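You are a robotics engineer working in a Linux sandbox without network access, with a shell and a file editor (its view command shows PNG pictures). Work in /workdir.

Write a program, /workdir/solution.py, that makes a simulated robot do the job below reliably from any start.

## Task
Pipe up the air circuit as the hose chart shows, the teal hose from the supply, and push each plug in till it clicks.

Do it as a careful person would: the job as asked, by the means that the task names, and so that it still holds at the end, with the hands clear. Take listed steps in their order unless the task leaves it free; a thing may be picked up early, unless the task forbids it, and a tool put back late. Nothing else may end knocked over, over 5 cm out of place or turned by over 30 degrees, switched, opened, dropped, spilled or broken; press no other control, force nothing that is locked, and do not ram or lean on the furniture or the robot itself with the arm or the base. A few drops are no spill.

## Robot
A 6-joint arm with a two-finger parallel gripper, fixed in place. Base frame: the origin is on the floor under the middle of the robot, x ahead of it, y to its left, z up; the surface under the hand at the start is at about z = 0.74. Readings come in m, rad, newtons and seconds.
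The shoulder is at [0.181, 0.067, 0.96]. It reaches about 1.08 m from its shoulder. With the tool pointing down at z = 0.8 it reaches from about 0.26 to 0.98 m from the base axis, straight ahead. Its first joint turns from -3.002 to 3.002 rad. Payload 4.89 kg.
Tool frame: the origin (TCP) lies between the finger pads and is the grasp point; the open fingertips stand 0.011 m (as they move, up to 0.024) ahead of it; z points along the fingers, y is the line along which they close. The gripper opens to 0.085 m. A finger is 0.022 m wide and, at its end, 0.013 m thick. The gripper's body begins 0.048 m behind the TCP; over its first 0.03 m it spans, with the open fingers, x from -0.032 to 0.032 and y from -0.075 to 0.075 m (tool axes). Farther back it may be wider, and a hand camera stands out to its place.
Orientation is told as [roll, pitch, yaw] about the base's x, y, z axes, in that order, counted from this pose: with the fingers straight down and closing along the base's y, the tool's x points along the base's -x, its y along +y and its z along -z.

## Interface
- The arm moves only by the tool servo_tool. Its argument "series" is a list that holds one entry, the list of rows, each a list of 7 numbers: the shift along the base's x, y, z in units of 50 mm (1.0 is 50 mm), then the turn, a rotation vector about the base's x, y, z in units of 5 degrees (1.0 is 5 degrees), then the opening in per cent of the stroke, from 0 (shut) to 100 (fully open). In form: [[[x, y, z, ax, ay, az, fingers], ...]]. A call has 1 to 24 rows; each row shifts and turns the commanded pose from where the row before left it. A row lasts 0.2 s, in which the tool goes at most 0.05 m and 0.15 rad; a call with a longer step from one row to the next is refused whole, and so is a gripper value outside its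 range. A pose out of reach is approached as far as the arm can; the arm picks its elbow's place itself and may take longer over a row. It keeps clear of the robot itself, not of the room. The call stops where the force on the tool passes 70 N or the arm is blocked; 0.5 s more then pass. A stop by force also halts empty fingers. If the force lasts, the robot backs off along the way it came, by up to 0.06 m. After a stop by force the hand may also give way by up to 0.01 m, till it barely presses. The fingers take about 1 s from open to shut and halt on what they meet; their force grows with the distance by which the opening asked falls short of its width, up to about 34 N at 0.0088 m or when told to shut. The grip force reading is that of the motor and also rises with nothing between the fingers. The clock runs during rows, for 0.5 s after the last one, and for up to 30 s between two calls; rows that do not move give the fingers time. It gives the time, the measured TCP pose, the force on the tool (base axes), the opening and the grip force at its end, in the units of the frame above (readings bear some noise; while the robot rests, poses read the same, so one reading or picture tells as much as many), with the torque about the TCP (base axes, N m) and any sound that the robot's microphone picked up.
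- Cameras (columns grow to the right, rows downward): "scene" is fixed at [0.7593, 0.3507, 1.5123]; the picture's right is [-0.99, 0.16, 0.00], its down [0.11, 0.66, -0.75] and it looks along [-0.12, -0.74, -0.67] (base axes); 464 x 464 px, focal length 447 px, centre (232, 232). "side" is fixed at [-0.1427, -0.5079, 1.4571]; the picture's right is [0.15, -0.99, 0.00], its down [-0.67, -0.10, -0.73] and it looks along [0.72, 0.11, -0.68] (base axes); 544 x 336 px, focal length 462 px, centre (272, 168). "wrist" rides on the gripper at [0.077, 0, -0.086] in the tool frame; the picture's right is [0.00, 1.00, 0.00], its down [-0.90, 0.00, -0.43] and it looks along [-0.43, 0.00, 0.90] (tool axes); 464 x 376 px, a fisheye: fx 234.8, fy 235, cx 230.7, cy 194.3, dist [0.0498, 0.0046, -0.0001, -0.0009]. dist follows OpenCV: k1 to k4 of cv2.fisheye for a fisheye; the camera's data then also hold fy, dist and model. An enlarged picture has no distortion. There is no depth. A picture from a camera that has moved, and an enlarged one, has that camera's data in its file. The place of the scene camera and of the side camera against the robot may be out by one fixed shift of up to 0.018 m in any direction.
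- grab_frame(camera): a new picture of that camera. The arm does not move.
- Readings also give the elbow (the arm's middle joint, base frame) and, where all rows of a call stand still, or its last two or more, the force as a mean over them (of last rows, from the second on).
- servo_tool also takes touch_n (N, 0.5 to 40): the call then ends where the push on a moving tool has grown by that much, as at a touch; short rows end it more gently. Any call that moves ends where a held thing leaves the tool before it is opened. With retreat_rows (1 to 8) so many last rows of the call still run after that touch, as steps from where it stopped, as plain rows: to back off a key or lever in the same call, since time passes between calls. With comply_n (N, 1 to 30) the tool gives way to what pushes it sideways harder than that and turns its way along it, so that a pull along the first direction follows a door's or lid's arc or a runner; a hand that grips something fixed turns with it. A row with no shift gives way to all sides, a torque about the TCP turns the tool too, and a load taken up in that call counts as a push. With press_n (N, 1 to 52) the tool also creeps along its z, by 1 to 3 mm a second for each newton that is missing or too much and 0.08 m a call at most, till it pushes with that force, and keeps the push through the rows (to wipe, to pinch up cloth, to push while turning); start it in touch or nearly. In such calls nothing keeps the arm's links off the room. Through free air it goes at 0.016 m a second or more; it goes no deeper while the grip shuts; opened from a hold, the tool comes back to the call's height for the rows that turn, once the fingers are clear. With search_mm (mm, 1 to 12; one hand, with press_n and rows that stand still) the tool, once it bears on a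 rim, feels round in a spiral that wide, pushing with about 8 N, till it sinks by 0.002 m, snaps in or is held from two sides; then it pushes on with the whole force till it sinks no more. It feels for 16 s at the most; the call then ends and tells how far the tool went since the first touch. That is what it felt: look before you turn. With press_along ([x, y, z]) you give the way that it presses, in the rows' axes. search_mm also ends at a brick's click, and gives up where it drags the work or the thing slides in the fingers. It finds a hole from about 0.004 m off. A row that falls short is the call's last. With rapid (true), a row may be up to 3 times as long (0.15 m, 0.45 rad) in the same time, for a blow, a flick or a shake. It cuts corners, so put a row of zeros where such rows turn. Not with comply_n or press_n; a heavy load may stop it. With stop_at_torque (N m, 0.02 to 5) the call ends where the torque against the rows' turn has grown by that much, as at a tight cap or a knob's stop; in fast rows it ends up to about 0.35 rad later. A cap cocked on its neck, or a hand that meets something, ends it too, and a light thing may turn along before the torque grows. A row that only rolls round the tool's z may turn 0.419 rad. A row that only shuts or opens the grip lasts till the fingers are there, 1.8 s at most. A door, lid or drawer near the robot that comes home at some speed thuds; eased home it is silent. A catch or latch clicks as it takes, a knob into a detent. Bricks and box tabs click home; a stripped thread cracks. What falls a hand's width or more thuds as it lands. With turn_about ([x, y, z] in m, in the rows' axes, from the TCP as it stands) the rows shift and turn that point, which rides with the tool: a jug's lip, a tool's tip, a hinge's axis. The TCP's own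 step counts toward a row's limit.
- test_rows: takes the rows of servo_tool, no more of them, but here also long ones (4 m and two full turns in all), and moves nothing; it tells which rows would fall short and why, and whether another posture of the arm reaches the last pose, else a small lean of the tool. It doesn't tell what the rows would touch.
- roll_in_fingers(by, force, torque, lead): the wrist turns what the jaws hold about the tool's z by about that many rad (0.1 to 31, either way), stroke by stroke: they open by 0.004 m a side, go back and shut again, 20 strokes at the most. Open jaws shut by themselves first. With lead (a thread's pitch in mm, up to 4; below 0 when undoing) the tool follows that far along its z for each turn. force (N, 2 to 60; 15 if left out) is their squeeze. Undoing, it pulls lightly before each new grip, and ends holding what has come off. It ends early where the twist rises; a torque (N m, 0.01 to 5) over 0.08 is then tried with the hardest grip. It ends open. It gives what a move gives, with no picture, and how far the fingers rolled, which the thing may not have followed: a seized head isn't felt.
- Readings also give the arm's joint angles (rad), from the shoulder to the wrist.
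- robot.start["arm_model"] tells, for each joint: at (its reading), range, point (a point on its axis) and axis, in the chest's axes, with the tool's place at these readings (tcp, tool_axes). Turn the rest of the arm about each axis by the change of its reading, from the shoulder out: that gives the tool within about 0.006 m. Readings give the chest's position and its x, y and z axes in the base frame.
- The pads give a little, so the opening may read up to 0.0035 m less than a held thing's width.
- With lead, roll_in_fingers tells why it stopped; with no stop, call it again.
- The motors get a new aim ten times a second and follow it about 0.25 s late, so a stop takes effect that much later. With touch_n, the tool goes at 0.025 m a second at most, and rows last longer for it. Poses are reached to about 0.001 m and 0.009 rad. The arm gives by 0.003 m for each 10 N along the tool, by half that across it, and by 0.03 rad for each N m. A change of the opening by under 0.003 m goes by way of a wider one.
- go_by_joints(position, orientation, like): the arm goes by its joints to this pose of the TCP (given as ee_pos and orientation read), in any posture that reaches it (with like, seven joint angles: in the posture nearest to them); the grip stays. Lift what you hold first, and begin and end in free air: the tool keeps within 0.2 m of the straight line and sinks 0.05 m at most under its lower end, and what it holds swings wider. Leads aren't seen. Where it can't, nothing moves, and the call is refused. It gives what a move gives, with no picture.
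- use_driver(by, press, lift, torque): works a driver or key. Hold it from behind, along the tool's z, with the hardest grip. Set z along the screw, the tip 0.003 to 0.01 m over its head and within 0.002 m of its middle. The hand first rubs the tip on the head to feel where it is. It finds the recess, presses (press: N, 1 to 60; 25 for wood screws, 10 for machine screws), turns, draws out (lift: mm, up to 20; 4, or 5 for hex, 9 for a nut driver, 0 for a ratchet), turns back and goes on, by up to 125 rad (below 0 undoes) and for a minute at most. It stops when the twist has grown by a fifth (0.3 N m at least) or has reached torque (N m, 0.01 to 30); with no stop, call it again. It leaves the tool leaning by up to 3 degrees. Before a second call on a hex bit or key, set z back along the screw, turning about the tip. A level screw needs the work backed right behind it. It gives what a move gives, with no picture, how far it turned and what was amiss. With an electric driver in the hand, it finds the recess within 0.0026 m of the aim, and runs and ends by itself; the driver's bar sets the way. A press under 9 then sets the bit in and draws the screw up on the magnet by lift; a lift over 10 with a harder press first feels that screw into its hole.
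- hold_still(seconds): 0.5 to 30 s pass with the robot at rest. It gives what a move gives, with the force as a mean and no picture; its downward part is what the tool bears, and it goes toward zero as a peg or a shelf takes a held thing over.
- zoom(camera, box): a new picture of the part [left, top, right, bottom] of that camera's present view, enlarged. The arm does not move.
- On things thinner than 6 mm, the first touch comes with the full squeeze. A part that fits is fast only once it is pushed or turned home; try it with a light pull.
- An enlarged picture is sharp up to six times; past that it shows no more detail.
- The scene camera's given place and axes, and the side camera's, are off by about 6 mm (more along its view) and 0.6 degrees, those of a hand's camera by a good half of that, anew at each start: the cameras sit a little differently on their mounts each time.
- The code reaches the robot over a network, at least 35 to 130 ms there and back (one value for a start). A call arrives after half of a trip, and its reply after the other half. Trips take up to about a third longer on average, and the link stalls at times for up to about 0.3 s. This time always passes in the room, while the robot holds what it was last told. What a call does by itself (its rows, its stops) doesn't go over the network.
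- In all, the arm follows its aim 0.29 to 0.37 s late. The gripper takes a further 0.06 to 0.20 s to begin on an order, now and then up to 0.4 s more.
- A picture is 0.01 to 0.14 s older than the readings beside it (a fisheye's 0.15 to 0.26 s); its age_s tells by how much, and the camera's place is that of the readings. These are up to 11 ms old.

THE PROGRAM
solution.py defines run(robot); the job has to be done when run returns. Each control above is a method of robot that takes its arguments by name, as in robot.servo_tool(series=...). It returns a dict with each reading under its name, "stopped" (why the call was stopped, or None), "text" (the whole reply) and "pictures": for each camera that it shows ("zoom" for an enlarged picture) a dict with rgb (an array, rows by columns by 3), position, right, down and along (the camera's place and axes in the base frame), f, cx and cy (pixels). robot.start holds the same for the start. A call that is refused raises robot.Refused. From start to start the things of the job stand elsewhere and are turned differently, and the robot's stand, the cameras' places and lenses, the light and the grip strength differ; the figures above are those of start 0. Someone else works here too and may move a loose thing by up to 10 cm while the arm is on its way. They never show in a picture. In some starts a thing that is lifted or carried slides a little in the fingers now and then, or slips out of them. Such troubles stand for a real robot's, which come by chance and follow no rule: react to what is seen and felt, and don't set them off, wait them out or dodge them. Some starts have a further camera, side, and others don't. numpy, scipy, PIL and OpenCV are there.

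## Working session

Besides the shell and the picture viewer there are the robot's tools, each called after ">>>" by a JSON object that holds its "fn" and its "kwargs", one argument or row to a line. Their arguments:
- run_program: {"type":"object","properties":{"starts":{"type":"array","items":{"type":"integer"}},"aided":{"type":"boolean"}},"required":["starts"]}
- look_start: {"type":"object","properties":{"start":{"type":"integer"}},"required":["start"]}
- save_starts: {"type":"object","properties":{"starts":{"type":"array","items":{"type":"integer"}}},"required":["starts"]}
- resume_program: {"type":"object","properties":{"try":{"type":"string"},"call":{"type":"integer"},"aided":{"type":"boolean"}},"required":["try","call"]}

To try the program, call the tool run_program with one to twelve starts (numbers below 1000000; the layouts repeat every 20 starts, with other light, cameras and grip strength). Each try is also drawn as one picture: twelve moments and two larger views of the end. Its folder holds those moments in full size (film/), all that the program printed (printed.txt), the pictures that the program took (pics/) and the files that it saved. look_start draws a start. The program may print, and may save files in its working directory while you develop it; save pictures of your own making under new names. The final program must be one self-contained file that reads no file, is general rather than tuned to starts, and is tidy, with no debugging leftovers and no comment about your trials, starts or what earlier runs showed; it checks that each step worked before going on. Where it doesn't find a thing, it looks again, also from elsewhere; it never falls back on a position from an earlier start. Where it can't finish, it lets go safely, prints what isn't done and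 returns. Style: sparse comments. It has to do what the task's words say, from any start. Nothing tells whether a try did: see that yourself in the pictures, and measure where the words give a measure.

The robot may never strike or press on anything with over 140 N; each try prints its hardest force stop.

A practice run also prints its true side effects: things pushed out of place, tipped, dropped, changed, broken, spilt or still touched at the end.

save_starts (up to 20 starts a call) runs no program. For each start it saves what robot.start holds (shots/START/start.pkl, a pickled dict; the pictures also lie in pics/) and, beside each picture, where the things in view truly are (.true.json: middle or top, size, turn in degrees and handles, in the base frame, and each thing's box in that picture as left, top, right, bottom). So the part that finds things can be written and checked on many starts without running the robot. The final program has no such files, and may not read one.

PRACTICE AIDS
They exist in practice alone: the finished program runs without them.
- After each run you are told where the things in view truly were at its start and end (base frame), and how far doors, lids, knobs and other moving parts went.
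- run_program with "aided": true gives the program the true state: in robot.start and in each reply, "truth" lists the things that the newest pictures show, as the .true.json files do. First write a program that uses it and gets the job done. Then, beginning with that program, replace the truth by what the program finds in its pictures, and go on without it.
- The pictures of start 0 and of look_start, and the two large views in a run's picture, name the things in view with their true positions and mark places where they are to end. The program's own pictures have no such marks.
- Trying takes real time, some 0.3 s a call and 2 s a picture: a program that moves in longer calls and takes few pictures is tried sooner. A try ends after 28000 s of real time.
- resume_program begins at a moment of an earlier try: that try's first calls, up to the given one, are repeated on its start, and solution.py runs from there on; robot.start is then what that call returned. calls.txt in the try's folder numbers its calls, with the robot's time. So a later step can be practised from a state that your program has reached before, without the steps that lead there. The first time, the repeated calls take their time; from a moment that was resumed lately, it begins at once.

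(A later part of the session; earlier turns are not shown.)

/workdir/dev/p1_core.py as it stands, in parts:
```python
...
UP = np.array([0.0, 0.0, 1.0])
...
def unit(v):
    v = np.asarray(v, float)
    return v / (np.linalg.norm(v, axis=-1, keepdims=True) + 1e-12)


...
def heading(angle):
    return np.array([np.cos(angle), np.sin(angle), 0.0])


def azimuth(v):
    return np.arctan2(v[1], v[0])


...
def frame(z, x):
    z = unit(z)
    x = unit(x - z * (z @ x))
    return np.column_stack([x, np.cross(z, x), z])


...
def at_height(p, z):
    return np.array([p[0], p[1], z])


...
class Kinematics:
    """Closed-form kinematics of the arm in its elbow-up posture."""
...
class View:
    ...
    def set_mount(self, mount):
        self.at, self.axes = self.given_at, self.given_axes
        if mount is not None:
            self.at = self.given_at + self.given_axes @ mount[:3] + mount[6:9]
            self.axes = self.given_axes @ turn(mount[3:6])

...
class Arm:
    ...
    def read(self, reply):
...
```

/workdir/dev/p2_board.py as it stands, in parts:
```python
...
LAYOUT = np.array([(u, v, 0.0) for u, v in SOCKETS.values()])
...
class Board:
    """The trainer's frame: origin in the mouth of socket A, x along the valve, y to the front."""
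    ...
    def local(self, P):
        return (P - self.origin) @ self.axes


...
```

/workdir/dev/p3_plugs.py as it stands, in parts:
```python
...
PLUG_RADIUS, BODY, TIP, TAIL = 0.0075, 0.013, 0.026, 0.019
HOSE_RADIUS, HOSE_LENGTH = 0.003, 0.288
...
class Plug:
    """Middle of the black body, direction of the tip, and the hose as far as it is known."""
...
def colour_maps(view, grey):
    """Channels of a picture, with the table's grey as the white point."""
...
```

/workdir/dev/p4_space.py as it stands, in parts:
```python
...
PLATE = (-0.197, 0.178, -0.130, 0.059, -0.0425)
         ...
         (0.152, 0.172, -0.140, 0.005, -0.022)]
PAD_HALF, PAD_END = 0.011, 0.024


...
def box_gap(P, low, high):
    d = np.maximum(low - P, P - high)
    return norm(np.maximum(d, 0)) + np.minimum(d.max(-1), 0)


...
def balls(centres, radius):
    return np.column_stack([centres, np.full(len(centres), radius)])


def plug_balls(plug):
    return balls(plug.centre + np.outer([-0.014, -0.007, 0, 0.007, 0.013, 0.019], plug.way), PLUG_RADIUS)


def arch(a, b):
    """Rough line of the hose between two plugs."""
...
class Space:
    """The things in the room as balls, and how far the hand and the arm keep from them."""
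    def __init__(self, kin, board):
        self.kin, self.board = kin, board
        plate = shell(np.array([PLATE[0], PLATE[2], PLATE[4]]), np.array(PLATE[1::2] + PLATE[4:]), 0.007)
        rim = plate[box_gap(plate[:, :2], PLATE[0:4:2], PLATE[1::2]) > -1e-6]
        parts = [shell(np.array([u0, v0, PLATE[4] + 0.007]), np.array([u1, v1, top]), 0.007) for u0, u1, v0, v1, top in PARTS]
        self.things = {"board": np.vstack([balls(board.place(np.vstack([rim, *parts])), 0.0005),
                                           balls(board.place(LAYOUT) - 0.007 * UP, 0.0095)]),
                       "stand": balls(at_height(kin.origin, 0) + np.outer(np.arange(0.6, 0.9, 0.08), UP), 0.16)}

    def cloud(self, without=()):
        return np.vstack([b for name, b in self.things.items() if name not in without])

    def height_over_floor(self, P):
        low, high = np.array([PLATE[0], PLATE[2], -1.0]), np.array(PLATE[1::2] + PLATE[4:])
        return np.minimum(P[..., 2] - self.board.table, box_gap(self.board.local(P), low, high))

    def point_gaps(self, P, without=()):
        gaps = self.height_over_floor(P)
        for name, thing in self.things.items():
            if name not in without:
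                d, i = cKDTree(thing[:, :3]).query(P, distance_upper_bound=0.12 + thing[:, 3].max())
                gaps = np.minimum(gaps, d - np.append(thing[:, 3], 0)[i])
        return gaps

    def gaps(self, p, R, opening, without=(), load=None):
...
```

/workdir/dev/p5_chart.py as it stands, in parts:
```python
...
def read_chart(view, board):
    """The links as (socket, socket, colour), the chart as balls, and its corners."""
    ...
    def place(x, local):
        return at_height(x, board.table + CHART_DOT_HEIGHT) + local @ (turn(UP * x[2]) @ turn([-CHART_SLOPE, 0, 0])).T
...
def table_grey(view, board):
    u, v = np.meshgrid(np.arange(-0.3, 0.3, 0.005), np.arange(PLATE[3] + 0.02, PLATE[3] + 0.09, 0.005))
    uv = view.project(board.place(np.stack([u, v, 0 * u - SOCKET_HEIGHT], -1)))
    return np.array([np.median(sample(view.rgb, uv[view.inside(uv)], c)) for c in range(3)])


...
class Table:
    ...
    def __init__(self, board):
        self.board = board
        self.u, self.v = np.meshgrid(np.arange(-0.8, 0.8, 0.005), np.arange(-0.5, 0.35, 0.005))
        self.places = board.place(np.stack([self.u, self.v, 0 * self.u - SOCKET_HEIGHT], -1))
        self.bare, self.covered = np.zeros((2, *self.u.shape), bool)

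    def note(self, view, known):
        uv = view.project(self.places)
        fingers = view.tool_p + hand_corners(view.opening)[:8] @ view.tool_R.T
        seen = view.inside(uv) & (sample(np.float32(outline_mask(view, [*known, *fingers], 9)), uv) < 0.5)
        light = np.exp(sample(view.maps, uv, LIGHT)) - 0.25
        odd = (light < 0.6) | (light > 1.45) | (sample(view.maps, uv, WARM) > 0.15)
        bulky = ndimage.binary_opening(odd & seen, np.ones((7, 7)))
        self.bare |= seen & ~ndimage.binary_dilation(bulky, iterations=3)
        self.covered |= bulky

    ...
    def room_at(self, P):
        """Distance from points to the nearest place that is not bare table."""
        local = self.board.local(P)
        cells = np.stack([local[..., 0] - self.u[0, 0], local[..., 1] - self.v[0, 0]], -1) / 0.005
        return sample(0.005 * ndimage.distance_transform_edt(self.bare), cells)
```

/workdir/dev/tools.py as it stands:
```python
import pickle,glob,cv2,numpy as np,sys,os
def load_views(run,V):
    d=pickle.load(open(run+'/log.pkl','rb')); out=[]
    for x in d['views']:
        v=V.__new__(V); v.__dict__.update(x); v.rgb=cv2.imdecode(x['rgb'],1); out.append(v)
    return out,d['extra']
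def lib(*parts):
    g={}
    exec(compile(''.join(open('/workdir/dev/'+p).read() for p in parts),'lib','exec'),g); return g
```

```bash
cd /workdir && cat > dev/p6_plan.py <<'EOF'


# ---------------------------------------------------------------- planning

OPEN, SHUT = 0.024, 0.015
SLANTS = np.radians([32, 40, 48, 58, 68])
AZIMUTHS = np.radians(np.arange(0, 360, 10))
ENOUGH = 0.012


def in_hand(slant, depth):
    """A plug in the tool frame, its axis that deep behind the pads' outer corner and its shoulder clear of them."""
    way, wrist = np.array([np.sin(slant), 0, np.cos(slant)]), np.array([np.cos(slant), 0, -np.sin(slant)])
    through = np.array([-PAD_HALF, 0, PAD_END]) + depth * wrist
    leaves = min((PAD_END - through[2]) / way[2], (PAD_HALF - through[0]) / way[0])
    return Plug(through + (leaves - 0.0055) * way, way, None)


def holding_pose(plug, wrist, held):
    """Tool pose that has the held plug at this plug's place, with the wrist on that side of it."""
    R = frame(plug.way, wrist) @ frame(held.way, np.array([1.0, 0.0, -1.0])).T
    return plug.centre - R @ held.centre, R


def stacked(poses):
    return tuple(np.array(a) for a in zip(*poses))


def wrapped(angle):
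    return (angle + np.pi) % (2 * np.pi) - np.pi


class Planner:
    """Rates grips and approaches by their clearance in metres, less small costs."""

    def __init__(self, space):
        self.space, self.board = space, space.board

    def seat(self, name, colour=None):
        return Plug(self.board.sockets[name] + (BODY + 0.0005) * UP, -UP, colour)

    def access(self, poses, without=(), backs=(0.0, 0.02, 0.05)):
        """Clearance of the open hand at the poses and on its straight way there."""
        p, R = stacked(poses)
        gaps = self.space.gaps(np.vstack([p - b * R[:, :, 2] for b in backs]), np.vstack([R] * len(backs)), OPEN, without)
        return gaps.reshape(len(backs), -1).min(0)

    def grips(self, plug, without=(), slants=SLANTS, depths=(0.007, 0.010), count=24):
        """All ways to take a plug, as (rating, clearance, wrist side, plug in the hand)."""
        axes = frame(plug.way, UP + 1e-4 * self.board.front)
        wrists = [axes @ heading(a) for a in np.arange(count) * 2 * np.pi / count]
        options = [(w, s, d) for w in wrists if w[2] > -0.6 for s in slants for d in depths]
        gaps = self.access([holding_pose(plug, w, in_hand(s, d)) for w, s, d in options], without)
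        return [(min(g, ENOUGH) + 0.5 * (d - 0.01) - 0.006 * abs(s - 0.7), g, w, in_hand(s, d)) for g, (w, s, d) in zip(gaps, options)]

    def insertions(self, name, held, other=None):
        """Clearance at a socket for each azimuth of the wrist; the hose may already lead to another socket."""
        seat = self.seat(name)
        self.space.things["trial"] = balls(arch(seat, self.seat(other))[6:], HOSE_RADIUS) if other else np.zeros((0, 4))
        gaps = self.access([holding_pose(seat, heading(a), held) for a in AZIMUTHS], (name, "own hose"))
        del self.space.things["trial"]
        return gaps

    def landing(self, name, az):
        """Where the free plug comes to stand when its mate is put into a socket."""
        way = unit(-UP - 0.28 * heading(az))
        tip = self.seat(name).tip + 0.054 * heading(az) - 0.05 * UP
        u, v, _ = self.board.local(tip)
        if PLATE[0] < u < PLATE[1] and PLATE[2] < v < PLATE[3]:
            tip[2] = self.board.origin[2] + PLATE[4]
        return Plug(tip - TIP * way, way, None)

    def landing_ratings(self, first, second):
        """For each azimuth round the first socket: how well a plug standing there can be fetched."""
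        space, seat, ratings = self.space, self.seat(first), []
        hoses = [name for name in space.things if not name.startswith("link")]
        for az in AZIMUTHS:
            plug = self.landing(first, az)
            stem = np.array([plug.tail, plug.centre, plug.tip + 0.02 * UP, plug.centre + 0.02 * UP])
            rating = space.point_gaps(stem, ("own hose",), floor=False).min() - PLUG_RADIUS - 0.004
            stops = [Plug(plug.centre + s * (self.seat(second).centre - plug.centre), -UP, None) for s in (0, 0.3, 0.6)]
            swept = np.vstack([np.vstack([arch(seat, p)[8:], p.centre]) for p in stops])
            rating = min(rating, space.point_gaps(swept, hoses, floor=False).min() - HOSE_RADIUS)
            if rating > 0:
                space.things["trial"] = np.vstack([plug_balls(seat), balls(arch(plug, seat)[6:], HOSE_RADIUS)])
                fetch = sorted(g[1] for g in self.grips(plug, ("own hose",), SLANTS[:2], (0.01,), 12))
                rating = min(rating, np.mean(fetch[-3:]))
                del space.things["trial"]
            ratings.append(rating)
        return np.clip(ratings, -0.02, ENOUGH)

    def first_place(self, link, held, dangle, landings):
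        """Best (rating, socket, wrist azimuth) for a plug whose mate hangs at that angle from the wrist."""
        options = []
        for name in link[:2]:
            gaps = np.minimum(self.insertions(name, held), ENOUGH)
            spread = sum(np.interp(AZIMUTHS + dangle + d, AZIMUTHS, landings[name], period=2 * np.pi) for d in (-0.15, 0, 0.15)) / 3
            frontal = np.cos(AZIMUTHS - azimuth(self.board.front))
            rating = np.minimum(gaps, spread + 0.004) + 0.3 * (gaps + spread) + 0.002 * frontal
            options += [(r, name, a) for r, a, g in zip(rating, AZIMUTHS, gaps) if g > 0.001]
        return max(options, default=(-1.0, None, None))

    def second_place(self, name, other, held, bend):
        """Best (rating, wrist azimuth) at the second socket; bend is the hose's present angle from the wrist."""
        gaps = np.minimum(self.insertions(name, held, other), ENOUGH)
        bends = (azimuth(self.board.sockets[other] - self.board.sockets[name]) - AZIMUTHS) % (2 * np.pi)
        twist = np.abs(bends - bend % (2 * np.pi))
        rating = gaps - 0.002 * twist ** 2 + 0.002 * np.cos(AZIMUTHS - azimuth(self.board.front))
        rating[(gaps < 0.001) | (np.cos(bends) > 0.5)] -= 1
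        return rating.max(), AZIMUTHS[rating.argmax()]
EOF
python3 - <<'EOF'
p='/workdir/dev/p4_space.py'; s=open(p).read()
s=s.replace('''        self.things = {"board": np.vstack([balls(board.place(np.vstack([rim, *parts])), 0.0005),
                                           balls(board.place(LAYOUT) - 0.007 * UP, 0.0095)]),
                       "stand": balls(at_height(kin.origin, 0) + np.outer(np.arange(0.6, 0.9, 0.08), UP), 0.16)}
''','''        self.things = {name: balls([p - 0.007 * UP], 0.0095) for name, p in board.sockets.items()}
        self.things["board"] = balls(board.place(np.vstack([rim, *parts])), 0.0005)
        self.things["stand"] = balls(at_height(kin.origin, 0) + np.outer(np.arange(0.6, 0.9, 0.08), UP), 0.16)
''')
s=s.replace('''        return np.minimum(P[..., 2] - self.board.table, box_gap(self.board.local(P), low, high))

    def point_gaps(self, P, without=()):
        gaps = self.height_over_floor(P)
        for name, thing in self.things.items():
            if name not in without:
                d, i = cKDTree(thing[:, :3]).query(P, distance_upper_bound=0.12 + thing[:, 3].max())
                gaps = np.minimum(gaps, d - np.append(thing[:, 3], 0)[i])
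        return gaps
''','''        local = self.board.local(P)
        return np.minimum.reduce([P[..., 2] - self.board.table, box_gap(local, low, high), local[..., 1] - REAR])

    def point_gaps(self, P, without=(), floor=True):
        gaps = self.height_over_floor(P) if floor else np.ones(P.shape[:-1])
        cloud = self.cloud(without)
        for radius in np.unique(cloud[:, 3]):
            tree = cKDTree(cloud[cloud[:, 3] == radius, :3], balanced_tree=False)
            gaps = np.minimum(gaps, tree.query(P, distance_upper_bound=0.12 + radius)[0] - radius)
        return gaps
''')
s=s.replace('''        return np.vstack([b for name, b in self.things.items() if name not in without])''','''        return np.vstack([np.zeros((0, 4))] + [b for name, b in self.things.items() if name not in without])''')
s=s.replace('PAD_HALF, PAD_END = 0.011, 0.024','PAD_HALF, PAD_END = 0.011, 0.024\nREAR = -0.5')
open(p,'w').write(s)
p='/workdir/dev/p5_chart.py'; s=open(p).read()
s=s.replace('np.arange(-0.5, 0.35, 0.005)','np.arange(REAR, 0.35, 0.005)').replace('light < 0.6)','light < 0.68)').replace('np.ones((7, 7))','np.ones((9, 9))')
open(p,'w').write(s)
EOF
cat > dev/t15.py <<'EOF'
import sys; sys.path.insert(0,'dev'); sys.path.insert(0,'.')
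from tools import *
import time,json
globals().update(lib('p1_core.py','p2_board.py','p3_plugs.py','p4_space.py','p5_chart.py','p6_plan.py'))
np.set_printoptions(linewidth=220,suppress=True)
res=pickle.load(open('tmp/res012.pkl','rb'))
run='runs/012_start4'
vs,ex=load_views(run,View); o,y,m=res[run]; b=Board(o,y); k=run.split('start')[1]
for v in vs: v.set_mount(m)
grey=table_grey(vs[0],b)
for v in vs: v.maps=colour_maps(v,grey)
links,cb,hull=read_chart(vs[3],b)
kin=Kinematics(pickle.load(open('shots/%s/start.pkl'%k,'rb'))); sp=Space(kin,b); sp.things['chart']=cb
pl=Planner(sp); f=azimuth(b.front)
def th(a): return int(round(np.degrees(wrapped(f-a))))
order=np.argsort([th(a) for a in AZIMUTHS]); print('theta   ',' '.join('%3d'%(th(AZIMUTHS[i])//10) for i in order))
def row(x): return ' '.join('%3d'%max(-99,round(1000*x[i])) for i in order)
for link in [('PUSH','OUT'),('B','PULL'),('A','IN'),('P','AIR')]:
    t=time.time()
    land={a:pl.landing_ratings(a,c) for a,c in (link,link[::-1])}
    print(link,time.time()-t)
    for a,c in (link,link[::-1]):
        print('%4s ins'%a,row(pl.insertions(a,in_hand(0.7,0.007)))); print('    2nd ',row(pl.insertions(a,in_hand(0.7,0.01),c))); print('    land',row(land[a]))
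    for dang in (np.pi/2,-np.pi/2):
        print([ (round(r*1000,1),n,th(a) if n else None) for s in SLANTS for r,n,a in [pl.first_place(link,in_hand(s,0.007),dang,land)]])
    a,c=pl.seat(link[0]),pl.seat(link[1])
    sp.things['link '+link[0]]=np.vstack([plug_balls(a),plug_balls(c),balls(arch(a,c),0.003)])
EOF
python3 dev/t15.py
```

```text
theta    -18 -17 -16 -15 -14 -13 -12 -11 -10  -9  -8  -7  -6  -5  -4  -3  -2  -1   0   1   2   3   4   5   6   7   8   9  10  11  12  13  14  15  16  17
('PUSH', 'OUT') 2.5058305263519287
PUSH ins -99 -99 -99   5  13  13  13  13  13  13  13  13  13  13  13  13  13  13  13  13  13  13  13  13  13  13  13  13  13  13  -5 -21 -99 -99 -99 -99
    2nd  -99 -99 -99   8  16  15  15  15  16  16  15  15  15  16  15  15  15  16  16   6  -3 -11 -15 -10 -15 -23  -9  -9 -21 -17 -10 -17 -20 -99 -99 -99
    land -10 -10  -3  -7   6   1  -2  -7 -10 -10  -7   1   5   6   0  -4  -6  -7  -3  -4  -3  -1   1   3  -1  -9  -8  -8  -9  -1   2   0  -7  -2 -10 -10
 OUT ins -99 -99 -99 -11   7  13  13  13  13  13  13  13  13  13  13  13  13  11   8   5   6   5   5   9  11  13  13  13  13  11   9 -99 -99 -99 -99 -99
    2nd  -99 -99 -99 -11 -15 -10 -15 -23  -9  -9 -21 -17 -10 -15 -11  -3   5  11   9   8   9   8   9  13  15  16  15  15  16  15  13 -99 -99 -99 -99 -99
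    land  -8  -7  -3  -7   4   3  -2  -9 -10  -9  -9   0   2   1  -1  -3  -4  -5  -3   2   5   5   3   1  -4  -9 -10 -11  -9  -4  -3   1  -7 -10 -10 -11
[(np.float64(14.3), 'PUSH', 35), (np.float64(14.3), 'PUSH', 35), (np.float64(14.3), 'PUSH', 35), (np.float64(7.9), 'PUSH', 25), (np.float64(3.4), 'PUSH', -55)]
[(np.float64(14.4), 'OUT', -55), (np.float64(14.4), 'OUT', -55), (np.float64(13.7), 'OUT', -65), (np.float64(9.4), 'OUT', -75), (np.float64(6.6), 'OUT', -75)]
('B', 'PULL') 3.143738269805908
   B ins -99 -99 -10  -2   6  12  12  13  13  13  13  12  12  13  13  12  13  13  13  13  10  11  13  12  12  13  13   4  -7 -10 -21 -29 -27 -21 -21 -19
    2nd  -99 -99 -23  -9 -15 -19 -12 -15  -4  10  15  14  14  15  15  14  15  16  16  14  13  14  15  14  14  15  15   4  -3 -10 -21 -29 -28 -21 -21 -17
    land  -4  -3  -3   3   1  -2  -4  -8  -9  -9  -8  -4   4  11  12  11   9   9   9   9  10  12  12   4  -4  -9  -7  -7  -9  -4  -4   0  -5  -4  -4  -4
PULL ins -99 -99 -99 -99  13  13  13  13  13  13  13  13  13  13  13  13  13  13  13  13  12   4  -6 -16 -14 -17 -39 -39 -17 -14 -17  -6 -13 -99 -99 -99
    2nd  -99 -99 -99 -99  16  15  15  15  16  16  15  15  15  16  15  13   5  -8 -15 -11 -23  -9 -15 -19 -14 -17 -38 -38 -17 -14 -16  -6  -9 -99 -99 -99
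    land  -8  -3  -2  -7   8   1  -1  -7  -9  -9  -7   1   9  12  12  12  12   9   1  -5  -4  -3  -2  -2   0  -8  -9  -9  -8  -5  -5  -5  -7  -3 -10 -10
[(np.float64(20.1), 'B', 55), (np.float64(19.8), 'B', 45), (np.float64(20.1), 'B', 55), (np.float64(20.1), 'B', 55), (np.float64(19.8), 'B', 45)]
[(np.float64(20.2), 'B', -55), (np.float64(19.9), 'B', -45), (np.float64(20.2), 'B', -55), (np.float64(20.2), 'B', -55), (np.float64(19.9), 'B', -45)]
('A', 'IN') 2.7478418350219727
   A ins -99 -99 -17 -12 -21 -15 -21 -15  -9 -13 -17 -15 -11  -9  -5  -1   4  12  12  12  10  11  13  12  12  13  12   6  -6 -15 -12 -19 -21 -15 -21 -99
    2nd  -99 -99 -17 -12 -21 -17 -21 -17 -11 -15 -19 -17 -15  -9  -6  -2   3  10  12  12  12  14  15  13  12   8  -6 -17 -15 -21 -13 -21 -21 -17 -21 -99
    land -11 -12 -11  -9 -10 -10  -3 -10  -7  -7 -10  -4   4  11  12  10   9   9   9   9  11  11  11   4  -3 -10  -7  -7 -10  -4  -4   1  -2  -6  -8  -8
  IN ins -99 -99 -99 -21 -13 -10 -15 -23 -27 -27 -23 -15 -10 -13  -8  -2   5   8  11  13  13  13  13  13  13  13  13  13  13  13 -99 -99 -99 -99 -99 -99
    2nd  -99 -99 -99 -21 -17 -10 -15 -23 -27 -28 -23 -21 -10 -21 -15 -17  -6   9  11  13  15  15  16  15  16  16  15  15  16  16 -99 -99 -99 -99 -99 -99
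    land -10 -11  -3  -7  -6  -5  -4  -9 -12 -12  -9  -4   2   6   6   2  -3  -5  -5  -4 -10  -9  -9  -9 -11  -7  -6  -6  -7  -9  -9  -8 -10  -6  -1  -7
[(np.float64(20.1), 'A', 55), (np.float64(19.8), 'A', 45), (np.float64(20.1), 'A', 55), (np.float64(20.1), 'A', 55), (np.float64(19.8), 'A', 45)]
[(np.float64(7.3), 'A', 45), (np.float64(7.3), 'A', 45), (np.float64(7.1), 'A', 45), (np.float64(7.3), 'A', 45), (np.float64(7.3), 'A', 45)]
('P', 'AIR') 3.033444881439209
   P ins -99 -21 -15 -21 -19 -16 -32 -31 -21 -23 -17 -16 -15 -12  -4   0   6  12  12  13  13  12  13  12  12  12   7  -6 -15 -10 -19 -17 -15 -21 -21 -99
    2nd  -99 -21 -15 -21 -19 -15 -30 -30 -21 -23 -15 -17 -15 -11  -8  -4   2  10  12  10   2  -6 -13 -13 -11 -23 -11 -11 -23 -13 -19 -17 -15 -21 -23 -99
    land -15 -12   0  -1  -1  -1  -4  -8  -7  -7  -8  -4   4  11  12  11   9   9   9   9  10  12  12  10   4  -3  -6  -6  -4   1   6   4  -5  -1  -3 -13
 AIR ins -99 -17 -23 -21 -39 -41 -23 -21 -23 -19 -14 -16   0  12  13  13  13  13  13  13  13  13  13  13  13  13  13  13  13   6  -2 -10 -15 -15 -99 -99
    2nd  -99 -17 -23 -21 -37 -38 -23 -23 -23 -19 -23 -15 -13 -13  -6   2  10  16  16  16  16  15  16  15  16  15  16  16  14   4  -2 -10 -17 -17 -99 -99
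    land  -5  -5  -5  -5  -5  -5  -5  -1  -2  -2  -1   5  11  12  12  11   9   9   9   9  10  11   9 -11  -6  -2  -1  -1  -2  -6 -10 -10 -11 -10  -9  -4
[(np.float64(20.5), 'AIR', 45), (np.float64(20.5), 'AIR', 45), (np.float64(20.5), 'AIR', 45), (np.float64(20.5), 'AIR', 45), (np.float64(20.5), 'AIR', 45)]
[(np.float64(14.2), 'P', 35), (np.float64(14.1), 'P', 35), (np.float64(14.1), 'P', 35), (np.float64(14.2), 'P', 35), (np.float64(14.2), 'P', 35)]
```

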